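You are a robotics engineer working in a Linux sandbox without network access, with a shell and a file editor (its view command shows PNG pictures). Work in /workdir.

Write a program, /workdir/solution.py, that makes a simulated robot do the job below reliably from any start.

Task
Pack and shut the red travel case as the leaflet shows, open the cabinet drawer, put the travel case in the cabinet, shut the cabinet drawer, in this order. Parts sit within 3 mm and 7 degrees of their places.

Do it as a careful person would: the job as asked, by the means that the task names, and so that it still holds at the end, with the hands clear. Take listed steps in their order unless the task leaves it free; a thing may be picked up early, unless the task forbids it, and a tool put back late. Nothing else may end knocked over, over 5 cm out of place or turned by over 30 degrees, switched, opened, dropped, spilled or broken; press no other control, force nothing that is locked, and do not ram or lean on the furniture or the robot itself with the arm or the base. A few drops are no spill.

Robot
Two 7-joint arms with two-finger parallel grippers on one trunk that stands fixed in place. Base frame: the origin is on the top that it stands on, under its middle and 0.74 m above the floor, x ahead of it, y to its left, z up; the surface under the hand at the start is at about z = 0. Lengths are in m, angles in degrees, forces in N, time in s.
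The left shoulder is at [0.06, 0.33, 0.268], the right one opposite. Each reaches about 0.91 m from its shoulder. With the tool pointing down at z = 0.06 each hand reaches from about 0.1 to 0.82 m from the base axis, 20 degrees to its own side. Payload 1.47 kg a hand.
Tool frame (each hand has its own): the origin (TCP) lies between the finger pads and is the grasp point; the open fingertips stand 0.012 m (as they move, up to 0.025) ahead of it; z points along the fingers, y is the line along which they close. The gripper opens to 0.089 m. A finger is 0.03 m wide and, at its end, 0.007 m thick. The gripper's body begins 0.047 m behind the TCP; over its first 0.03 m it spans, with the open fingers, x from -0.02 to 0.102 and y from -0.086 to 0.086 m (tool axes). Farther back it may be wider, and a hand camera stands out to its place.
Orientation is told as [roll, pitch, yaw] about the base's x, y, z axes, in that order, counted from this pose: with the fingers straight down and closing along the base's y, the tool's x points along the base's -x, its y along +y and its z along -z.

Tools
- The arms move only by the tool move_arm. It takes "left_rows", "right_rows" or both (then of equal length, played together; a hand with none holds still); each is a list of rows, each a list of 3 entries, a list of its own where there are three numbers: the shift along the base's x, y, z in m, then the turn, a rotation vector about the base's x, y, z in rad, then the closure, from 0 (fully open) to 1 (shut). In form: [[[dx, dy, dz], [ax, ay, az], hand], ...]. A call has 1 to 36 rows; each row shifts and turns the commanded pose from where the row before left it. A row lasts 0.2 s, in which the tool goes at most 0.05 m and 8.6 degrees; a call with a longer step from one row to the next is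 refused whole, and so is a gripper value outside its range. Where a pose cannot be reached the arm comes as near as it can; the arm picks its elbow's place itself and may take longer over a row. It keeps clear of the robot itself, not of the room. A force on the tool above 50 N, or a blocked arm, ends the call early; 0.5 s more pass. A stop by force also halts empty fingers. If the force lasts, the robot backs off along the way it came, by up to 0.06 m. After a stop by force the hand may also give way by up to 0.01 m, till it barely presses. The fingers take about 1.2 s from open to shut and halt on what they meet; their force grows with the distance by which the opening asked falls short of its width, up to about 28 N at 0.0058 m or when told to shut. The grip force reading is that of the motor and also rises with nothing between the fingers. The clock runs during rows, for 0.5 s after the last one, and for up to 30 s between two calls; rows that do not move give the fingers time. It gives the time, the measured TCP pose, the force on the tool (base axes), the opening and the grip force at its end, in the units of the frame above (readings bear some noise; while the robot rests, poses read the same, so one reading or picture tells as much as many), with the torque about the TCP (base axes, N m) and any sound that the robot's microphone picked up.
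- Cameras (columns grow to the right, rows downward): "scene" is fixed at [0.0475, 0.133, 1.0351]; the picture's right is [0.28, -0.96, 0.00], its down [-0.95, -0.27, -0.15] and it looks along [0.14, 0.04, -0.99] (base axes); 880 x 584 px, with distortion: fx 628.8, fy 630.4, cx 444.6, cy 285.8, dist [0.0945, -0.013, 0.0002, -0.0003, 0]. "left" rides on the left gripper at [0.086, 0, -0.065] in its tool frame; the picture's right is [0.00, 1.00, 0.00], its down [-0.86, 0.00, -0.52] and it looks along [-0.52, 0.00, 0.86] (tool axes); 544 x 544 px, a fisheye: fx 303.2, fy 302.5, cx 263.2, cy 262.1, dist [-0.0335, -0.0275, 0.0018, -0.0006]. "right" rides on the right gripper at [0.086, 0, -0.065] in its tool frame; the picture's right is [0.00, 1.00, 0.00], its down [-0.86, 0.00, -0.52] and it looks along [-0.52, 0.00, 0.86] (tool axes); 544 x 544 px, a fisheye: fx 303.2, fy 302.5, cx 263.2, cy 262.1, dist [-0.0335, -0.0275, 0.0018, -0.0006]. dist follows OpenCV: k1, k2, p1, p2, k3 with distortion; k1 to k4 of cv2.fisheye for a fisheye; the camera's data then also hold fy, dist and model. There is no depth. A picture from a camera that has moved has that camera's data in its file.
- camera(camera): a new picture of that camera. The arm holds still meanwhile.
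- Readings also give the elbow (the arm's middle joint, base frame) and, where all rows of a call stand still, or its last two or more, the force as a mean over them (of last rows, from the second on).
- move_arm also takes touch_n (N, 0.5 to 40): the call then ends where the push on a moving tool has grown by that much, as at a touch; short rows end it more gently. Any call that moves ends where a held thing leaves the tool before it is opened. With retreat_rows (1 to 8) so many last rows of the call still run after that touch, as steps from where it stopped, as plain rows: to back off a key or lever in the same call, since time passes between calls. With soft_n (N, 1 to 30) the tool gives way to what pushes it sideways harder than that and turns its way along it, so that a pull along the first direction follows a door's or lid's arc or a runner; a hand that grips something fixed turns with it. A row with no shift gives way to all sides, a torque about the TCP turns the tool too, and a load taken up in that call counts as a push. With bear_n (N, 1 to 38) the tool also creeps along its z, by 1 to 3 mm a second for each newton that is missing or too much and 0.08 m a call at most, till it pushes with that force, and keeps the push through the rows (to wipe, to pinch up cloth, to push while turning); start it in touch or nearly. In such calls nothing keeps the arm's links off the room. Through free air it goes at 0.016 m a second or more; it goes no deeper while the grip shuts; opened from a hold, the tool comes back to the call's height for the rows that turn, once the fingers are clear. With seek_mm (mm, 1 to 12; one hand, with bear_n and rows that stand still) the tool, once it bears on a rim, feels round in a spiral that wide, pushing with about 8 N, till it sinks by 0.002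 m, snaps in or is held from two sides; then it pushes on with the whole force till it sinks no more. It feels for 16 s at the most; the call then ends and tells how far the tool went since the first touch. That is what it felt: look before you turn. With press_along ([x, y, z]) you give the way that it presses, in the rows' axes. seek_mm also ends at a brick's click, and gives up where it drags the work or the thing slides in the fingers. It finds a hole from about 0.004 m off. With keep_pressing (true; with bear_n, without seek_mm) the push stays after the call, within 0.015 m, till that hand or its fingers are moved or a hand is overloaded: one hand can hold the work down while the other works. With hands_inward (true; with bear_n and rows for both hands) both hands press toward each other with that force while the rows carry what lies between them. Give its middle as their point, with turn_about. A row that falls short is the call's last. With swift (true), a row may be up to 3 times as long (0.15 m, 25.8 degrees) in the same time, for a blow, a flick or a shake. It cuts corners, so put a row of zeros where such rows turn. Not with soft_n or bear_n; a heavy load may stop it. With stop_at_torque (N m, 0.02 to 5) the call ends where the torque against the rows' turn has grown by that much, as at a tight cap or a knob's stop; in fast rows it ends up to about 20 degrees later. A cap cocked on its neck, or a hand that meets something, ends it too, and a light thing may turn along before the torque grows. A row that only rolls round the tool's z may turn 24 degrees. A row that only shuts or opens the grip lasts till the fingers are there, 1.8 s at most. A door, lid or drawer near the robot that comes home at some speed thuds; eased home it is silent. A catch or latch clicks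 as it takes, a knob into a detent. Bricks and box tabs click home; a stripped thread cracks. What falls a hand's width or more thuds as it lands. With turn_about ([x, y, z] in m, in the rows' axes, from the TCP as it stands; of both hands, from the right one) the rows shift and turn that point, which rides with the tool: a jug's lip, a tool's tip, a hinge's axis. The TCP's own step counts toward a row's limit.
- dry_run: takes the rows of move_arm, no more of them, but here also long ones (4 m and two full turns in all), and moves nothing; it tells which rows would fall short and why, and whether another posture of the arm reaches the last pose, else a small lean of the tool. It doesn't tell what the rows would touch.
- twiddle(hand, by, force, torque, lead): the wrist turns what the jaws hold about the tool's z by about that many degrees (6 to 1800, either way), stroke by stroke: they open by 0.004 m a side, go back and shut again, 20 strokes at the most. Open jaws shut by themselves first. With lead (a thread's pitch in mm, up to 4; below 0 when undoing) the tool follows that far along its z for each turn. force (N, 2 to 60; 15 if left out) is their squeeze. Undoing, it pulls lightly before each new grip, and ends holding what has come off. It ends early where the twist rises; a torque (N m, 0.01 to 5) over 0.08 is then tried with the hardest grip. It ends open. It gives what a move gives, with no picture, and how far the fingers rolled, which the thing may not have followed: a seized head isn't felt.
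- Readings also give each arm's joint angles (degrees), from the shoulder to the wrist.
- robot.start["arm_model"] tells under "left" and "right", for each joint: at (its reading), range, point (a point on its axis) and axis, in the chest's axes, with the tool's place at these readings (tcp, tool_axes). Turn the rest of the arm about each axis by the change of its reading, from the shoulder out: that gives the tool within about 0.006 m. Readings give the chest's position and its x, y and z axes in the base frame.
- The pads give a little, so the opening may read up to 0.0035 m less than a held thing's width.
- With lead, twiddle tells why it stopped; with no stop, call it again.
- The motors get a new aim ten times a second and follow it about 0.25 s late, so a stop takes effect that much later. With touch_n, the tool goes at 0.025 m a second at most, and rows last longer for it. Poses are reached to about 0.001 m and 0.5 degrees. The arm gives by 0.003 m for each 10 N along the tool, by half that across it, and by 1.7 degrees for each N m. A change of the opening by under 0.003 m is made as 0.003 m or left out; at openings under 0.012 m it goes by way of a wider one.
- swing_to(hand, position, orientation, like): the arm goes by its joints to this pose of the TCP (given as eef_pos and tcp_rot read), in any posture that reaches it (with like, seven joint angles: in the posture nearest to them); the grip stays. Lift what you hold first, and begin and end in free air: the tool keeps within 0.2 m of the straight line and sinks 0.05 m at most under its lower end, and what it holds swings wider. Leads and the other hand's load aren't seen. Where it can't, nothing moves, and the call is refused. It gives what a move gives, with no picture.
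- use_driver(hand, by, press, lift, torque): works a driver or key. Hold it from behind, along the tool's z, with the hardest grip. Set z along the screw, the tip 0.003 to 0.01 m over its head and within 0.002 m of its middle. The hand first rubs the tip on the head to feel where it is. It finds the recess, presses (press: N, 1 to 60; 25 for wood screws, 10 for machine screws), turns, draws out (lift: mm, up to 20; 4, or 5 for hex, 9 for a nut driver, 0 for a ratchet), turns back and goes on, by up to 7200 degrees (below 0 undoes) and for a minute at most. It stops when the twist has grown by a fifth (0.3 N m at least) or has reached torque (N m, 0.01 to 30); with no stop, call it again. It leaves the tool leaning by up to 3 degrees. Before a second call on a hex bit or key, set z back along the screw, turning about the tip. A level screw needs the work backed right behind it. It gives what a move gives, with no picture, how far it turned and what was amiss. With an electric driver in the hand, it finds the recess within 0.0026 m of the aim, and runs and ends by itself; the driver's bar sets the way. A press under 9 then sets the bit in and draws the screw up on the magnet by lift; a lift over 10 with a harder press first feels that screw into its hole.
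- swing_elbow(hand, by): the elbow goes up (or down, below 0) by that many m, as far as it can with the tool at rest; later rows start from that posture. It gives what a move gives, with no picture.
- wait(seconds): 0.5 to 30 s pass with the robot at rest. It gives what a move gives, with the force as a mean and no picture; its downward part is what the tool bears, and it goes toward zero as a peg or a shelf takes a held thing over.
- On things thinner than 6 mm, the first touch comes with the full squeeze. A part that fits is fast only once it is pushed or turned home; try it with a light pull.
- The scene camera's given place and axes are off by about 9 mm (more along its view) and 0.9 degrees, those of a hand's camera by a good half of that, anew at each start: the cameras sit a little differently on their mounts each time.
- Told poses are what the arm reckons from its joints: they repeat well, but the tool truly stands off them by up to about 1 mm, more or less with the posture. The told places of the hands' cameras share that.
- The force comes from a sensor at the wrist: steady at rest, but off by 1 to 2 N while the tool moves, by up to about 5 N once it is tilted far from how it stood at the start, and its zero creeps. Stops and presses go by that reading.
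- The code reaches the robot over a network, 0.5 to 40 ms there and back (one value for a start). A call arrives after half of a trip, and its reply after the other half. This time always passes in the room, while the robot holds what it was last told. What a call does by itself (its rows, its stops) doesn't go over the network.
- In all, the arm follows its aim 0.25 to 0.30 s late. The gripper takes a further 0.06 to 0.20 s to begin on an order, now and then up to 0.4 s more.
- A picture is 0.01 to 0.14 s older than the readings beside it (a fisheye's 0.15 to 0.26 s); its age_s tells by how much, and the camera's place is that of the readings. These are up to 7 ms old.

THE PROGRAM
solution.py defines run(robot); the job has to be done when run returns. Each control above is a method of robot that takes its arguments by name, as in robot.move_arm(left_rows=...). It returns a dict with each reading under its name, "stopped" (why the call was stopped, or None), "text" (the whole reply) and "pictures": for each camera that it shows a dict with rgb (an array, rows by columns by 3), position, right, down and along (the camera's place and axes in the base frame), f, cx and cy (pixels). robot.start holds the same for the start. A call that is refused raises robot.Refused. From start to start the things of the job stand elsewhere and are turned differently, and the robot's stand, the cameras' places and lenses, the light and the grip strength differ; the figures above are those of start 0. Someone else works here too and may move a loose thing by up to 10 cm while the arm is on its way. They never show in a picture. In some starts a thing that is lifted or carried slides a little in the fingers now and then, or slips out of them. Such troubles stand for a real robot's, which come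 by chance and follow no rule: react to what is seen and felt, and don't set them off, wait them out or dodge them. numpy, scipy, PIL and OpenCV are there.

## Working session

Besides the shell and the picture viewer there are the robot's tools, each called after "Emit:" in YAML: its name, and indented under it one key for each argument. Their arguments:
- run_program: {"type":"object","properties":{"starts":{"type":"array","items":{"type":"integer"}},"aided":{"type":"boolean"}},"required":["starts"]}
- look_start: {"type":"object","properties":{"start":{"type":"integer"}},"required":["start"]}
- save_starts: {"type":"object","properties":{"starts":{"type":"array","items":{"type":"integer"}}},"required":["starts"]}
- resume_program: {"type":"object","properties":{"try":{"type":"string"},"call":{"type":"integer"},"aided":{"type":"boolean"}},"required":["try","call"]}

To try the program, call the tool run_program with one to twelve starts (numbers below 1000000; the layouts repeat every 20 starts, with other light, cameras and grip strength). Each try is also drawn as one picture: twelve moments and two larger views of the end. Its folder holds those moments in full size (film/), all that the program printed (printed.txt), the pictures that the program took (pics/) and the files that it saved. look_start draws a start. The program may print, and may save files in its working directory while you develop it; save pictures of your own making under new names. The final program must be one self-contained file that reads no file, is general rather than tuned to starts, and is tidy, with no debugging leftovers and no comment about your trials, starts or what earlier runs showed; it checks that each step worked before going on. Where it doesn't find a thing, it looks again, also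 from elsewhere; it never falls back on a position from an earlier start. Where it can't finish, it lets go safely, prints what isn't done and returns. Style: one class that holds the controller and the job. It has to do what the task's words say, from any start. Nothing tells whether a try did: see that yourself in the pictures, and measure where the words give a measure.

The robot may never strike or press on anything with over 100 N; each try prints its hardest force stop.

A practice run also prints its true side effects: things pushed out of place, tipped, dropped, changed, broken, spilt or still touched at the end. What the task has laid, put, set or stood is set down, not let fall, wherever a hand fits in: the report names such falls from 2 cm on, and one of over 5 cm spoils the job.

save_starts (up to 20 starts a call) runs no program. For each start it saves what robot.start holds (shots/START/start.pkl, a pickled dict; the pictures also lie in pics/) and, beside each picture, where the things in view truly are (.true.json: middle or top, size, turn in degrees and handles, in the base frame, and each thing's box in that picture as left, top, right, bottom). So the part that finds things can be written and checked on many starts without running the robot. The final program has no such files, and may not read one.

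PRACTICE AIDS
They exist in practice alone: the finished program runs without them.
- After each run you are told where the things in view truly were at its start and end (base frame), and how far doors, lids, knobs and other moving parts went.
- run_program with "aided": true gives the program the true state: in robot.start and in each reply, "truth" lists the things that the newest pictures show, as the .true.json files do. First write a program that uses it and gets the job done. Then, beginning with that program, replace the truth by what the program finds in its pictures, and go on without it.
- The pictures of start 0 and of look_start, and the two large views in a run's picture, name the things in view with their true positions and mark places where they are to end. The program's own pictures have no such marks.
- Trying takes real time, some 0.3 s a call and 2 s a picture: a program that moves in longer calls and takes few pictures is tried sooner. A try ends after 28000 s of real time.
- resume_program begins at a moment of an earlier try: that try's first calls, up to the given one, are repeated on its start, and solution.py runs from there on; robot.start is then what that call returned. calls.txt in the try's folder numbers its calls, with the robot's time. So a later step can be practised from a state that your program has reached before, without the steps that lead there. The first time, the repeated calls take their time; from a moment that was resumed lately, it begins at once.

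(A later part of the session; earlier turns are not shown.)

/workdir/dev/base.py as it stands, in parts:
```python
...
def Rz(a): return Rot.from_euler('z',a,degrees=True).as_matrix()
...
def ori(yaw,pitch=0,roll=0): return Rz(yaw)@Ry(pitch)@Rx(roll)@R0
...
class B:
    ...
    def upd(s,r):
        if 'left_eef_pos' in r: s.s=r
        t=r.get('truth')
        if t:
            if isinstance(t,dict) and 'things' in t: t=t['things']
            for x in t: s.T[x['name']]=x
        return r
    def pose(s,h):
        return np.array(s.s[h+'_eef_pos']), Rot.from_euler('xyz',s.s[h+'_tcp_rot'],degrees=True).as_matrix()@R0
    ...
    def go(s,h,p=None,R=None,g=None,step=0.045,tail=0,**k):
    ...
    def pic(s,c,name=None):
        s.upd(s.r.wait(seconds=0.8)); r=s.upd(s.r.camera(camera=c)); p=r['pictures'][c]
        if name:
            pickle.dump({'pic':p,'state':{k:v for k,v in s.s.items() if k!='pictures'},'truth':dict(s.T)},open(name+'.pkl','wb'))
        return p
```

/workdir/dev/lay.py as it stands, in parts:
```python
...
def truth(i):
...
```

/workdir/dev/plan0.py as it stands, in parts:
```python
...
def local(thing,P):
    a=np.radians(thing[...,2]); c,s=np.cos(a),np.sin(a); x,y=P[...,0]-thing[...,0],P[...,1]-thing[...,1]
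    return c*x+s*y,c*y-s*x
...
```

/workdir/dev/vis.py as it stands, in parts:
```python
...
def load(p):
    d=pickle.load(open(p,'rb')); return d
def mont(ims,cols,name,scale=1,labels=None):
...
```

View /workdir/v/a.png

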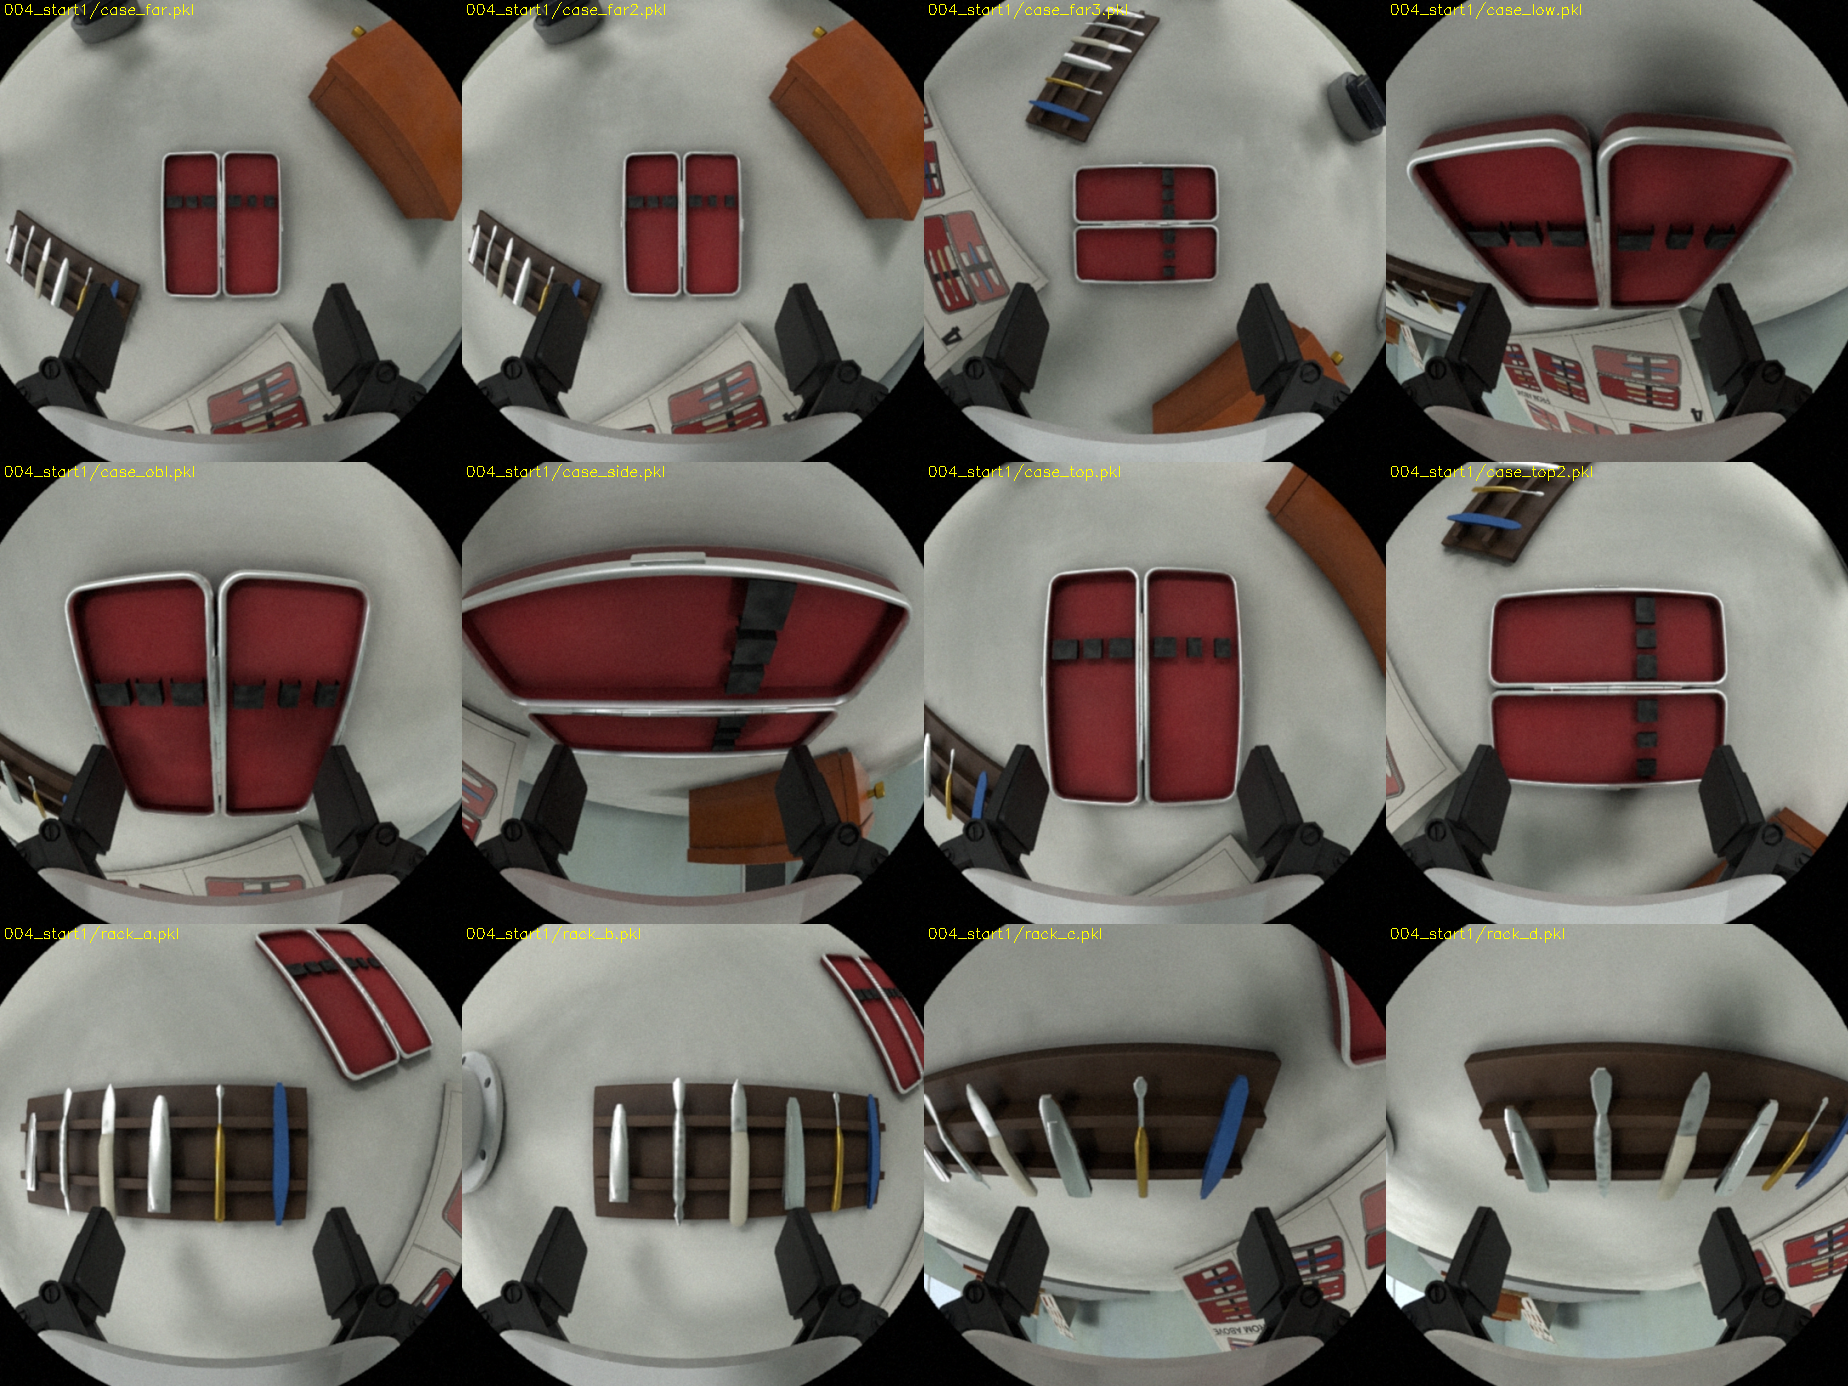

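```bash
cd /workdir && cat dev/e6.py dev/e7.py; cut -c1-220 runs/009_start9/printed.txt | head -30; cut -c1-220 runs/010_start19/printed.txt | head -30; python - <<'E'
import sys; sys.path.insert(0,'dev')
from plan0 import *
for i in range(20):
    T={k:np.r_[v[:2]*1000,v[2]] for k,v in truth(i).items() if k!='knob'}
    x,y=local(T['cab'],np.array([60.,330])); 
    d=np.hypot(max(abs(x)-121,0),max(-223-y,0))
    print(i,{k:v.round() for k,v in T.items()},'base in cab',round(x),round(y),'panel dist %.0f'%d)
E
```

```text
def run(robot):
    b=B(robot)
    def dry(h,p,R,g=0.8,full=False):
        p0,Ra=b.cmd[h]; rv=Rot.from_matrix(R@Ra.T).as_rotvec(); p=np.array(p)
        r=robot.dry_run(**{h+'_rows':[[(p+[0,0,0.1]-p0).tolist(),rv.tolist(),g],[[0,0,-0.1],[0,0,0],g]]})
        print(h,p,r['text'][:420].replace('\n',' | '), list(r.keys()) if full else '')
    b.go('left',[0.3,0.2,0.25]); 
    for i,p in enumerate([(0.067,-0.205),(0.10,-0.205),(0.13,-0.205),(0.156,-0.28),(0.19,-0.27),(0.09,-0.09),(0.15,0.0)]): dry('right',[*p,0.043],ori(-90),full=i==0)
    dry('right',[0.067,-0.205,0.043],ori(-90,-15))
    b.go('right',[0.35,-0.33,0.3])
    for p in [(0.067,-0.205),(0.10,-0.205),(0.156,-0.28)]: dry('left',[*p,0.043],ori(-90))
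    for kw in [dict(hand='left',position=[0.067,-0.2,0.1],orientation=[0,0,-90]),dict(hand='left',position=[0.25,0.2,0.15],orientation=[0,0,90]),dict(hand='right',position=[0.1,-0.205,0.1],orientation=[0,0,-90])]:
        try:
            r=b.upd(robot.swing_to(**kw)); h=kw['hand']; print(kw,r['time'],r[h+'_eef_pos'],r[h+'_joint angles'],r['stopped'])
        except robot.Refused as e: print(kw,'REF',e)
    b.pic('scene')
import time
def run(robot):
    b=B(robot)
    def ok(h,p,R,g=0.8):
        p0,Ra=b.cmd[h]; rv=Rot.from_matrix(R@Ra.T).as_rotvec(); p=np.array(p)
        t=robot.dry_run(**{h+'_rows':[[(p+[0,0,0.08]-p0).tolist(),rv.tolist(),g],[[0,0,-0.08],[0,0,0],g]]})['text']
        return 2 if 'every row' in t else 1 if 'another posture' in t else 0
    def scan(h,pitch=0,roll=0):
        for az in (20,55,90):
            out=[]
            for yaw in (-60,-90,-120):
                lo,hi=0.09,0.218
                for _ in range(5):
                    d=(lo+hi)/2
                    if ok(h,[0.06+d*np.cos(np.radians(az)),-0.33+d*np.sin(np.radians(az)),0.043],ori(yaw,pitch,roll)): hi=d
                    else: lo=d
                out.append(round(hi*1000))
            print(h,pitch,roll,'az',az,out)
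    b.go('left',[0.3,0.2,0.25],g=.8,tail=5); b.go('right',[0.33,-0.2,0.2],g=.8,tail=5); t=time.time()
    scan('right'); print(time.time()-t)
    b.go('right',[0.4,-0.33,0.35]); b.go('right',[0.25,-0.65,0.35],ori(-30)); print(b.s['right_joint angles']); scan('left')
    b.pic('scene','sc')
right [ 0.067 -0.205  0.043] right hand would fall short: row 1, 2 (row 1: the arm would meet the robot's body; short by 0.113 m and 29.0 degrees; another posture of the arm reaches the last pose) ['stopped', 'text', 'ri
right [ 0.1   -0.205  0.043] right hand would fall short: row 2 (row 2: the arm would meet the robot's body; short by 0.094 m and 0.0 degrees; another posture of the arm reaches the last pose) 
right [ 0.13  -0.205  0.043] right hand would fall short: row 2 (row 2: joint 2, 4 at its end (1 is at the shoulder); short by 0.051 m and 0.0 degrees; another posture of the arm reaches the last pose) 
right [ 0.156 -0.28   0.043] right hand would fall short: row 1, 2 (row 1: the arm would meet the robot's body; short by 0.049 m and 16.0 degrees; no clear posture reaches the last pose from here) 
right [ 0.19  -0.27   0.043] right hand would fall short: row 2 (row 2: joint 2, 4 at its end (1 is at the shoulder); short by 0.051 m and 0.0 degrees; no clear posture reaches the last pose from here; it does with the t
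right [ 0.09  -0.09   0.043] every row is in reach 
right [0.15  0.    0.043] every row is in reach 
right [ 0.067 -0.205  0.043] right hand would fall short: row 2 (row 2: the arm would meet the robot's body; short by 0.048 m and 0.0 degrees; another posture of the arm reaches the last pose) 
left [ 0.067 -0.205  0.043] left hand would fall short: row 1 (row 1: the arm would meet the other arm; short by 0.005 m and 1.0 degrees; another posture of the arm reaches the last pose) 
left [ 0.1   -0.205  0.043] every row is in reach 
left [ 0.156 -0.28   0.043] left hand would fall short: row 1, 2 (row 1: the arm would meet the other arm; short by 0.031 m and 5.0 degrees; no clear posture reaches the last pose from here) 
{'hand': 'left', 'position': [0.067, -0.2, 0.1], 'orientation': [0, 0, -90]} 5.0 [0.0665, -0.2004, 0.0997] [33.1, 41.3, 65.6, 109.8, -44.1, 59.4, -151.6] None
{'hand': 'left', 'position': [0.25, 0.2, 0.15], 'orientation': [0, 0, 90]} 7.4 [0.2495, 0.2005, 0.1499] [21.1, -48.8, 13.9, 168.0, 12.2, 60.4, -65.4] None
{'hand': 'right', 'position': [0.1, -0.205, 0.1], 'orientation': [0, 0, -90]} 14.3 [0.1001, -0.2054, 0.1002] [41.4, -27.6, 21.1, 164.7, -165.8, -42.2, 139.6] None
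right 0 0 az 20 [146, 142, 122]
right 0 0 az 55 [126, 122, 122]
right 0 0 az 90 [118, 122, 122]
13.248172760009766
[49.2, -74.7, -46.7, 110.6, -55.5, 121.6, -154.0]
left 0 0 az 20 [146, 142, 122]
left 0 0 az 55 [126, 122, 122]
left 0 0 az 90 [126, 126, 126]
0 {'case': array([149., 109., 154.]), 'rest': array([ 186.,  -75., -118.]), 'cab': array([ 394.,  429., -108.]), 'leaf': array([570.,  30., -88.])} base in cab 197 -287 panel dist 100
1 {'case': array([346., -37., -35.]), 'rest': array([ 282., -227.,  -59.]), 'cab': array([356., 257., -81.]), 'leaf': array([ 589., -240.,  -81.])} base in cab -118 -281 panel dist 58
2 {'case': array([266.,  45.,  86.]), 'rest': array([ 312., -219.,  -81.]), 'cab': array([ 396.,  309., -115.]), 'leaf': array([ 611., -136.,  -90.])} base in cab 123 -313 panel dist 90
3 {'case': array([311.,  46.,   7.]), 'rest': array([ 355., -171., -121.]), 'cab': array([499., 383., -84.]), 'leaf': array([603., -66., -94.])} base in cab 4 -443 panel dist 220
4 {'case': array([216., 115., -26.]), 'rest': array([ 298., -104., -111.]), 'cab': array([ 463.,  321., -120.]), 'leaf': array([ 553., -102.,  -82.])} base in cab 194 -354 panel dist 149
5 {'case': array([354., -41.,   7.]), 'rest': array([ 349., -208.,  -91.]), 'cab': array([454., 260., -93.])} base in cab -49 -397 panel dist 174
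6 {'case': array([408., -41.,  -4.]), 'rest': array([ 358., -297.,  -81.]), 'cab': array([ 391.,  230., -124.]), 'leaf': array([ 628., -228.,  -96.])} base in cab 102 -330 panel dist 107
7 {'case': array([222., -43.,  84.]), 'rest': array([ 161., -184.,  -89.]), 'cab': array([358., 287., -72.]), 'leaf': array([ 542., -181.,  -81.])} base in cab -133 -270 panel dist 49
8 {'case': array([332., -20., -74.]), 'rest': array([ 282., -195.,  -83.]), 'cab': array([ 429.,  356., -102.]), 'leaf': array([534., -71., -81.])} base in cab 102 -356 panel dist 133
9 {'case': array([ 325., -169.,   95.]), 'rest': array([ 147., -192.,  -90.]), 'cab': array([401., 209., -84.]), 'leaf': array([ 542., -197.,  -87.])} base in cab -156 -326 panel dist 109
10 {'case': array([411., -55.,   6.]), 'rest': array([ 396., -186.,  -95.]), 'cab': array([407., 232., -90.])} base in cab -98 -347 panel dist 124
11 {'case': array([340., -40., -41.]), 'rest': array([ 229., -227.,  -96.]), 'cab': array([411., 256., -73.]), 'leaf': array([ 581., -174.,  -79.])} base in cab -173 -314 panel dist 105
12 {'case': array([ 420., -114., -122.]), 'rest': array([ 356., -292.,  -82.]), 'cab': array([ 452.,  225., -119.]), 'leaf': array([ 609., -163.,  -92.])} base in cab 98 -394 panel dist 171
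13 {'case': array([217.,  13.,   0.]), 'rest': array([ 408., -215.,  -95.]), 'cab': array([416., 288., -80.]), 'leaf': array([ 643., -111.,  -95.])} base in cab -103 -343 panel dist 120
14 {'case': array([417., -95., 136.]), 'rest': array([ 438., -289., -126.]), 'cab': array([439., 273., -94.])} base in cab -30 -382 panel dist 159
15 {'case': array([ 267.,  -32., -152.]), 'rest': array([ 192., -194.,  -72.]), 'cab': array([439., 287., -65.]), 'leaf': array([ 572., -166.,  -96.])} base in cab -199 -325 panel dist 129
16 {'case': array([322.,   6., -14.]), 'rest': array([ 224., -223.,  -58.]), 'cab': array([346., 285., -71.]), 'leaf': array([ 583., -108.,  -88.])} base in cab -136 -256 panel dist 36
17 {'case': array([222., -74.,  -1.]), 'rest': array([ 301., -243., -124.]), 'cab': array([454.,  82., -90.]), 'leaf': array([ 673., -199.,  -86.])} base in cab -248 -394 panel dist 213
18 {'case': array([146., -53., 146.]), 'rest': array([ 166., -196.,  -88.]), 'cab': array([358., 199., -97.]), 'leaf': array([ 534., -217.,  -97.])} base in cab -94 -312 panel dist 89
19 {'case': array([281., -92., -21.]), 'rest': array([ 261., -260.,  -86.]), 'cab': array([465., 197., -93.]), 'leaf': array([ 540., -189.,  -78.])} base in cab -112 -411 panel dist 188
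```

```bash
cd /workdir && cat > dev/e16.py <<'E'
def run(robot):
    b=B(robot); h='right'
    C=np.array([0.408,-0.215,0]); cy=-95
    cp=lambda x,y,z: C+Rz(cy)@np.array([x,y,z])/1000
    loc=lambda h=h: (Rz(-cy)@(b.pose(h)[0]-C)*1000).round(1)
    def st(tag):
        b.upd(robot.wait(seconds=0.5)); print(tag,loc(h),(Rz(-cy)@b.s[h+'_ft_force']).round(1),b.s['stopped'])
    b.go('left',[0.3,0.55,0.33])
    b.go(h,[0.35,-0.15,0.25],g=1); b.go(h,cp(0,-125,120),ori(cy+90)); b.go(h,cp(0,-125,34),step=0.01); st('down')
    r=b.go(h,cp(0,-100,34),step=0.001,touch_n=5); print(r['stopped']); st('pushed')
    b.go(h,cp(0,-125,34)); b.go(h,cp(0,-60,160),ori(cy,20),g=0); b.pic(h,'rest')
    print([ (k,v['centre']) for k,v in b.T.items() if 'clipper' in k and 'elastic' not in k])
E
cat dev/base.py dev/e16.py > solution.py
```

```text
(no output)
```

Emit:
run_program:
  starts: [13]
  aided: true

```text
start 13: the program ran to its end; ended at 20 s after 11 calls; force stops 0; side effects: none; picture: runs/020_start13/film.png
truly, at the start (base frame, m): travel case middle [0.217, -0.016, 0.007], turned 0.0 degrees; knurled cuticle pusher middle [0.36, -0.211, 0.02], turned -95.0 degrees; brass ear pick middle [0.456, -0.22, 0.02], turned -95.0 degrees; pocket nail file middle [0.392, -0.214, 0.02], turned -95.0 degrees; fingernail clipper middle [0.328, -0.208, 0.021], turned -95.0 degrees; slant tweezers middle [0.488, -0.222, 0.021], turned -95.0 degrees; toenail clipper middle [0.424, -0.217, 0.022], turned -95.0 degrees; cabinet drawer middle [0.388, 0.283, 0.034], slid to 0.0 (shut 0.0, open 0.135); one drawer cabinet middle [0.416, 0.288, 0.046], turned -80.0 degrees; tool rest middle [0.408, -0.215, 0.009], turned -95.0 degrees; travel case lid middle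 [0.217, 0.042, 0.004], turned to 180.0 degrees (shut 0.0, open 180.0); knurled cuticle pusher elastic middle [0.195, 0.058, 0.009], slid to -0.0 (shut 0.0, open 0.004); brass ear pick elastic middle [0.195, 0.042, 0.009], slid to -0.0 (shut 0.0, open 0.004); manicure leaflet middle [0.643, -0.111, 0.133], turned -95.0 degrees; pocket nail file elastic middle [0.195, 0.025, 0.009], slid to -0.0 (shut 0.0, open 0.004); toenail clipper elastic middle [0.195, -0.032, 0.008], slid to -0.0 (shut 0.0, open 0.004)
truly, at the end (base frame, m): travel case middle [0.217, -0.016, 0.007], turned 0.0 degrees; knurled cuticle pusher middle [0.363, -0.211, 0.02], turned -95.0 degrees; brass ear pick middle [0.458, -0.219, 0.02], turned -95.0 degrees; pocket nail file middle [0.395, -0.214, 0.02], turned -95.0 degrees; fingernail clipper middle [0.331, -0.208, 0.021], turned -95.0 degrees; slant tweezers middle [0.49, -0.222, 0.021], turned -95.0 degrees; toenail clipper middle [0.426, -0.216, 0.022], turned -95.0 degrees; cabinet drawer middle [0.388, 0.283, 0.034], slid to 0.0 (shut 0.0, open 0.135); tool rest middle [0.411, -0.215, 0.009], turned -95.0 degrees; toenail clipper elastic middle [0.195, -0.032, 0.008], slid to -0.0 (shut 0.0, open 0.004); slant tweezers elastic middle [0.195, -0.015, 0.007], slid to -0.0 (shut 0.0, open 0.004); fingernail clipper elastic middle [0.195, 0.001, 0.007], slid to -0.0 (shut 0.0, open 0.004); manicure leaflet middle [0.643, -0.111, 0.133], turned -95.0 degrees; pocket nail file elastic middle [0.195, 0.025, 0.009], slid to -0.0 (shut 0.0, open 0.004); travel case lid middle [0.217, 0.042, 0.004], turned to 180.0 degrees (shut 0.0, open 180.0); brass ear pick elastic middle [0.195, 0.042, 0.009], slid to -0.0 (shut 0.0, open 0.004)
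truly, parts that move: cabinet drawer slides from 0 (shut) to 135 (open) mm: 0 at the start, 0 to 0 on the way, 0 at the end; travel case lid turns from 0 (shut) to 180 (open) degrees: 180 at the start, 180 to 180 on the way, 180 at the end; knurled cuticle pusher elastic slides from 0 (shut) to 4 (open) mm: -0 at the start, -0 to -0 on the way, -0 at the end; brass ear pick elastic slides from 0 (shut) to 4 (open) mm: -0 at the start, -0 to -0 on the way, -0 at the end; pocket nail file elastic slides from 0 (shut) to 4 (open) mm: -0 at the start, -0 to -0 on the way, -0 at the end; toenail clipper elastic slides from 0 (shut) to 4 (open) mm: -0 at the start, -0 to -0 on the way, -0 at the end; slant tweezers elastic slides from 0 (shut) to 4 (open) mm: -0 at the start, -0 to -0 on the way, -0 at the end; fingernail clipper elastic slides from 0 (shut) to 4 (open) mm: -0 at the start, -0 to -0 on the way, -0 at the end
down [   0.3 -124.4   33.4] [0.3 0.2 0.3] None
None
pushed [  0.2 -98.3  33.8] [-0.3 -0.8  1.6] None
[('fingernail clipper', [0.331, -0.208, 0.021]), ('toenail clipper', [0.426, -0.216, 0.022])]
```

```bash
cd /workdir && cut -c1-200 runs/018_start13/printed.txt | head -16; python - <<'E'
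import sys; sys.path.insert(0,'dev')
from vis import *
fs=['005_start1/leaf_all','018_start13/near','018_start13/up','018_start13/in1','018_start13/in2','017_start13/shut2','019_start13/up2','008_start1/push22']
ims=[load('runs/%s.pkl'%f)['pic']['rgb'] for f in fs]
mont(ims,4,'v/a.png',scale=0.85,labels=fs)
E
```

```text
near [   0.1 -116.2   55.7] [-0.   0.5  0. ] [-0.08  0.    0.02] 0.0445 [] [[0.416, 0.288, 0.046], -80.0, 0.0]
grip [   0.6 -115.9   55.6] [2.7 0.7 1.2] [-0.07 -0.18 -0.05] 0.0218 [] [[0.416, 0.288, 0.046], -80.0, 0.0]
d3 [   0.6 -117.6   55.7] [0.7 3.1 0. ] [-0.04 -0.03  0.03] 0.0218 [] [[0.416, 0.288, 0.046], -80.0, 0.0017]
d10 [   0.7 -125.3   55.7] [1.3 2.9 0.3] [-0.06 -0.2  -0.01] 0.0218 [] 
d30 [   0.7 -144.9   55.7] [2.8 2.6 1.1] [-0.07 -0.17 -0.05] 0.0218 [] 
d60 [   0.9 -174.7   55.7] [3.4 2.7 0.6] [-0.03 -0.04 -0.01] 0.0218 [] [[0.416, 0.288, 0.046], -80.0, 0.0589]
d90 [   1.2 -204.4   55.5] [3.6 3.1 0.9] [-0.07 -0.09 -0.02] 0.0218 [] 
d115 [   1.4 -229.3   55.3] [4.1 2.9 1.2] [-0.02 -0.05 -0.05] 0.0218 [] [[0.416, 0.288, 0.046], -80.0, 0.1135]
end [   1.3 -251.3   55.3] [0.8 7.3 0.1] [-0.02  0.02  0.05] 0.0218 [] [[0.416, 0.288, 0.046], -80.0, 0.135]
None
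up [   0.1 -251.7  145.3] [0.3 0.5 0.1] [-0.07  0.04  0.03] 0.0449 [] [[0.416, 0.288, 0.046], -80.0, 0.135]
in1 [   0.5 -129.8  189.5] [ 0.1 -0.4  0.5] [0.08 0.02 0.  ] 0.0887 [] [[0.416, 0.288, 0.046], -80.0, 0.135]
in2 [  20.4 -160.4  189.2] [-0.1 -0.4 -0.5] [ 0.05  0.02 -0.01] 0.0887 [] [[0.416, 0.288, 0.046], -80.0, 0.135]
floor [   0.3 -160.    48.9] [ 0.1 -0.1  0.5] [0.   0.01 0.02] 0.0 [] 
front [  -0.4 -200.8   58.9] [0.3 0.6 0.3] [-0.01  0.03  0.01] 0.0 [] [[0.416, 0.288, 0.046], -80.0, 0.135]
[72.3, 35.2, -1.1, 84.2, 0.7, 60.9, -29.2]
```

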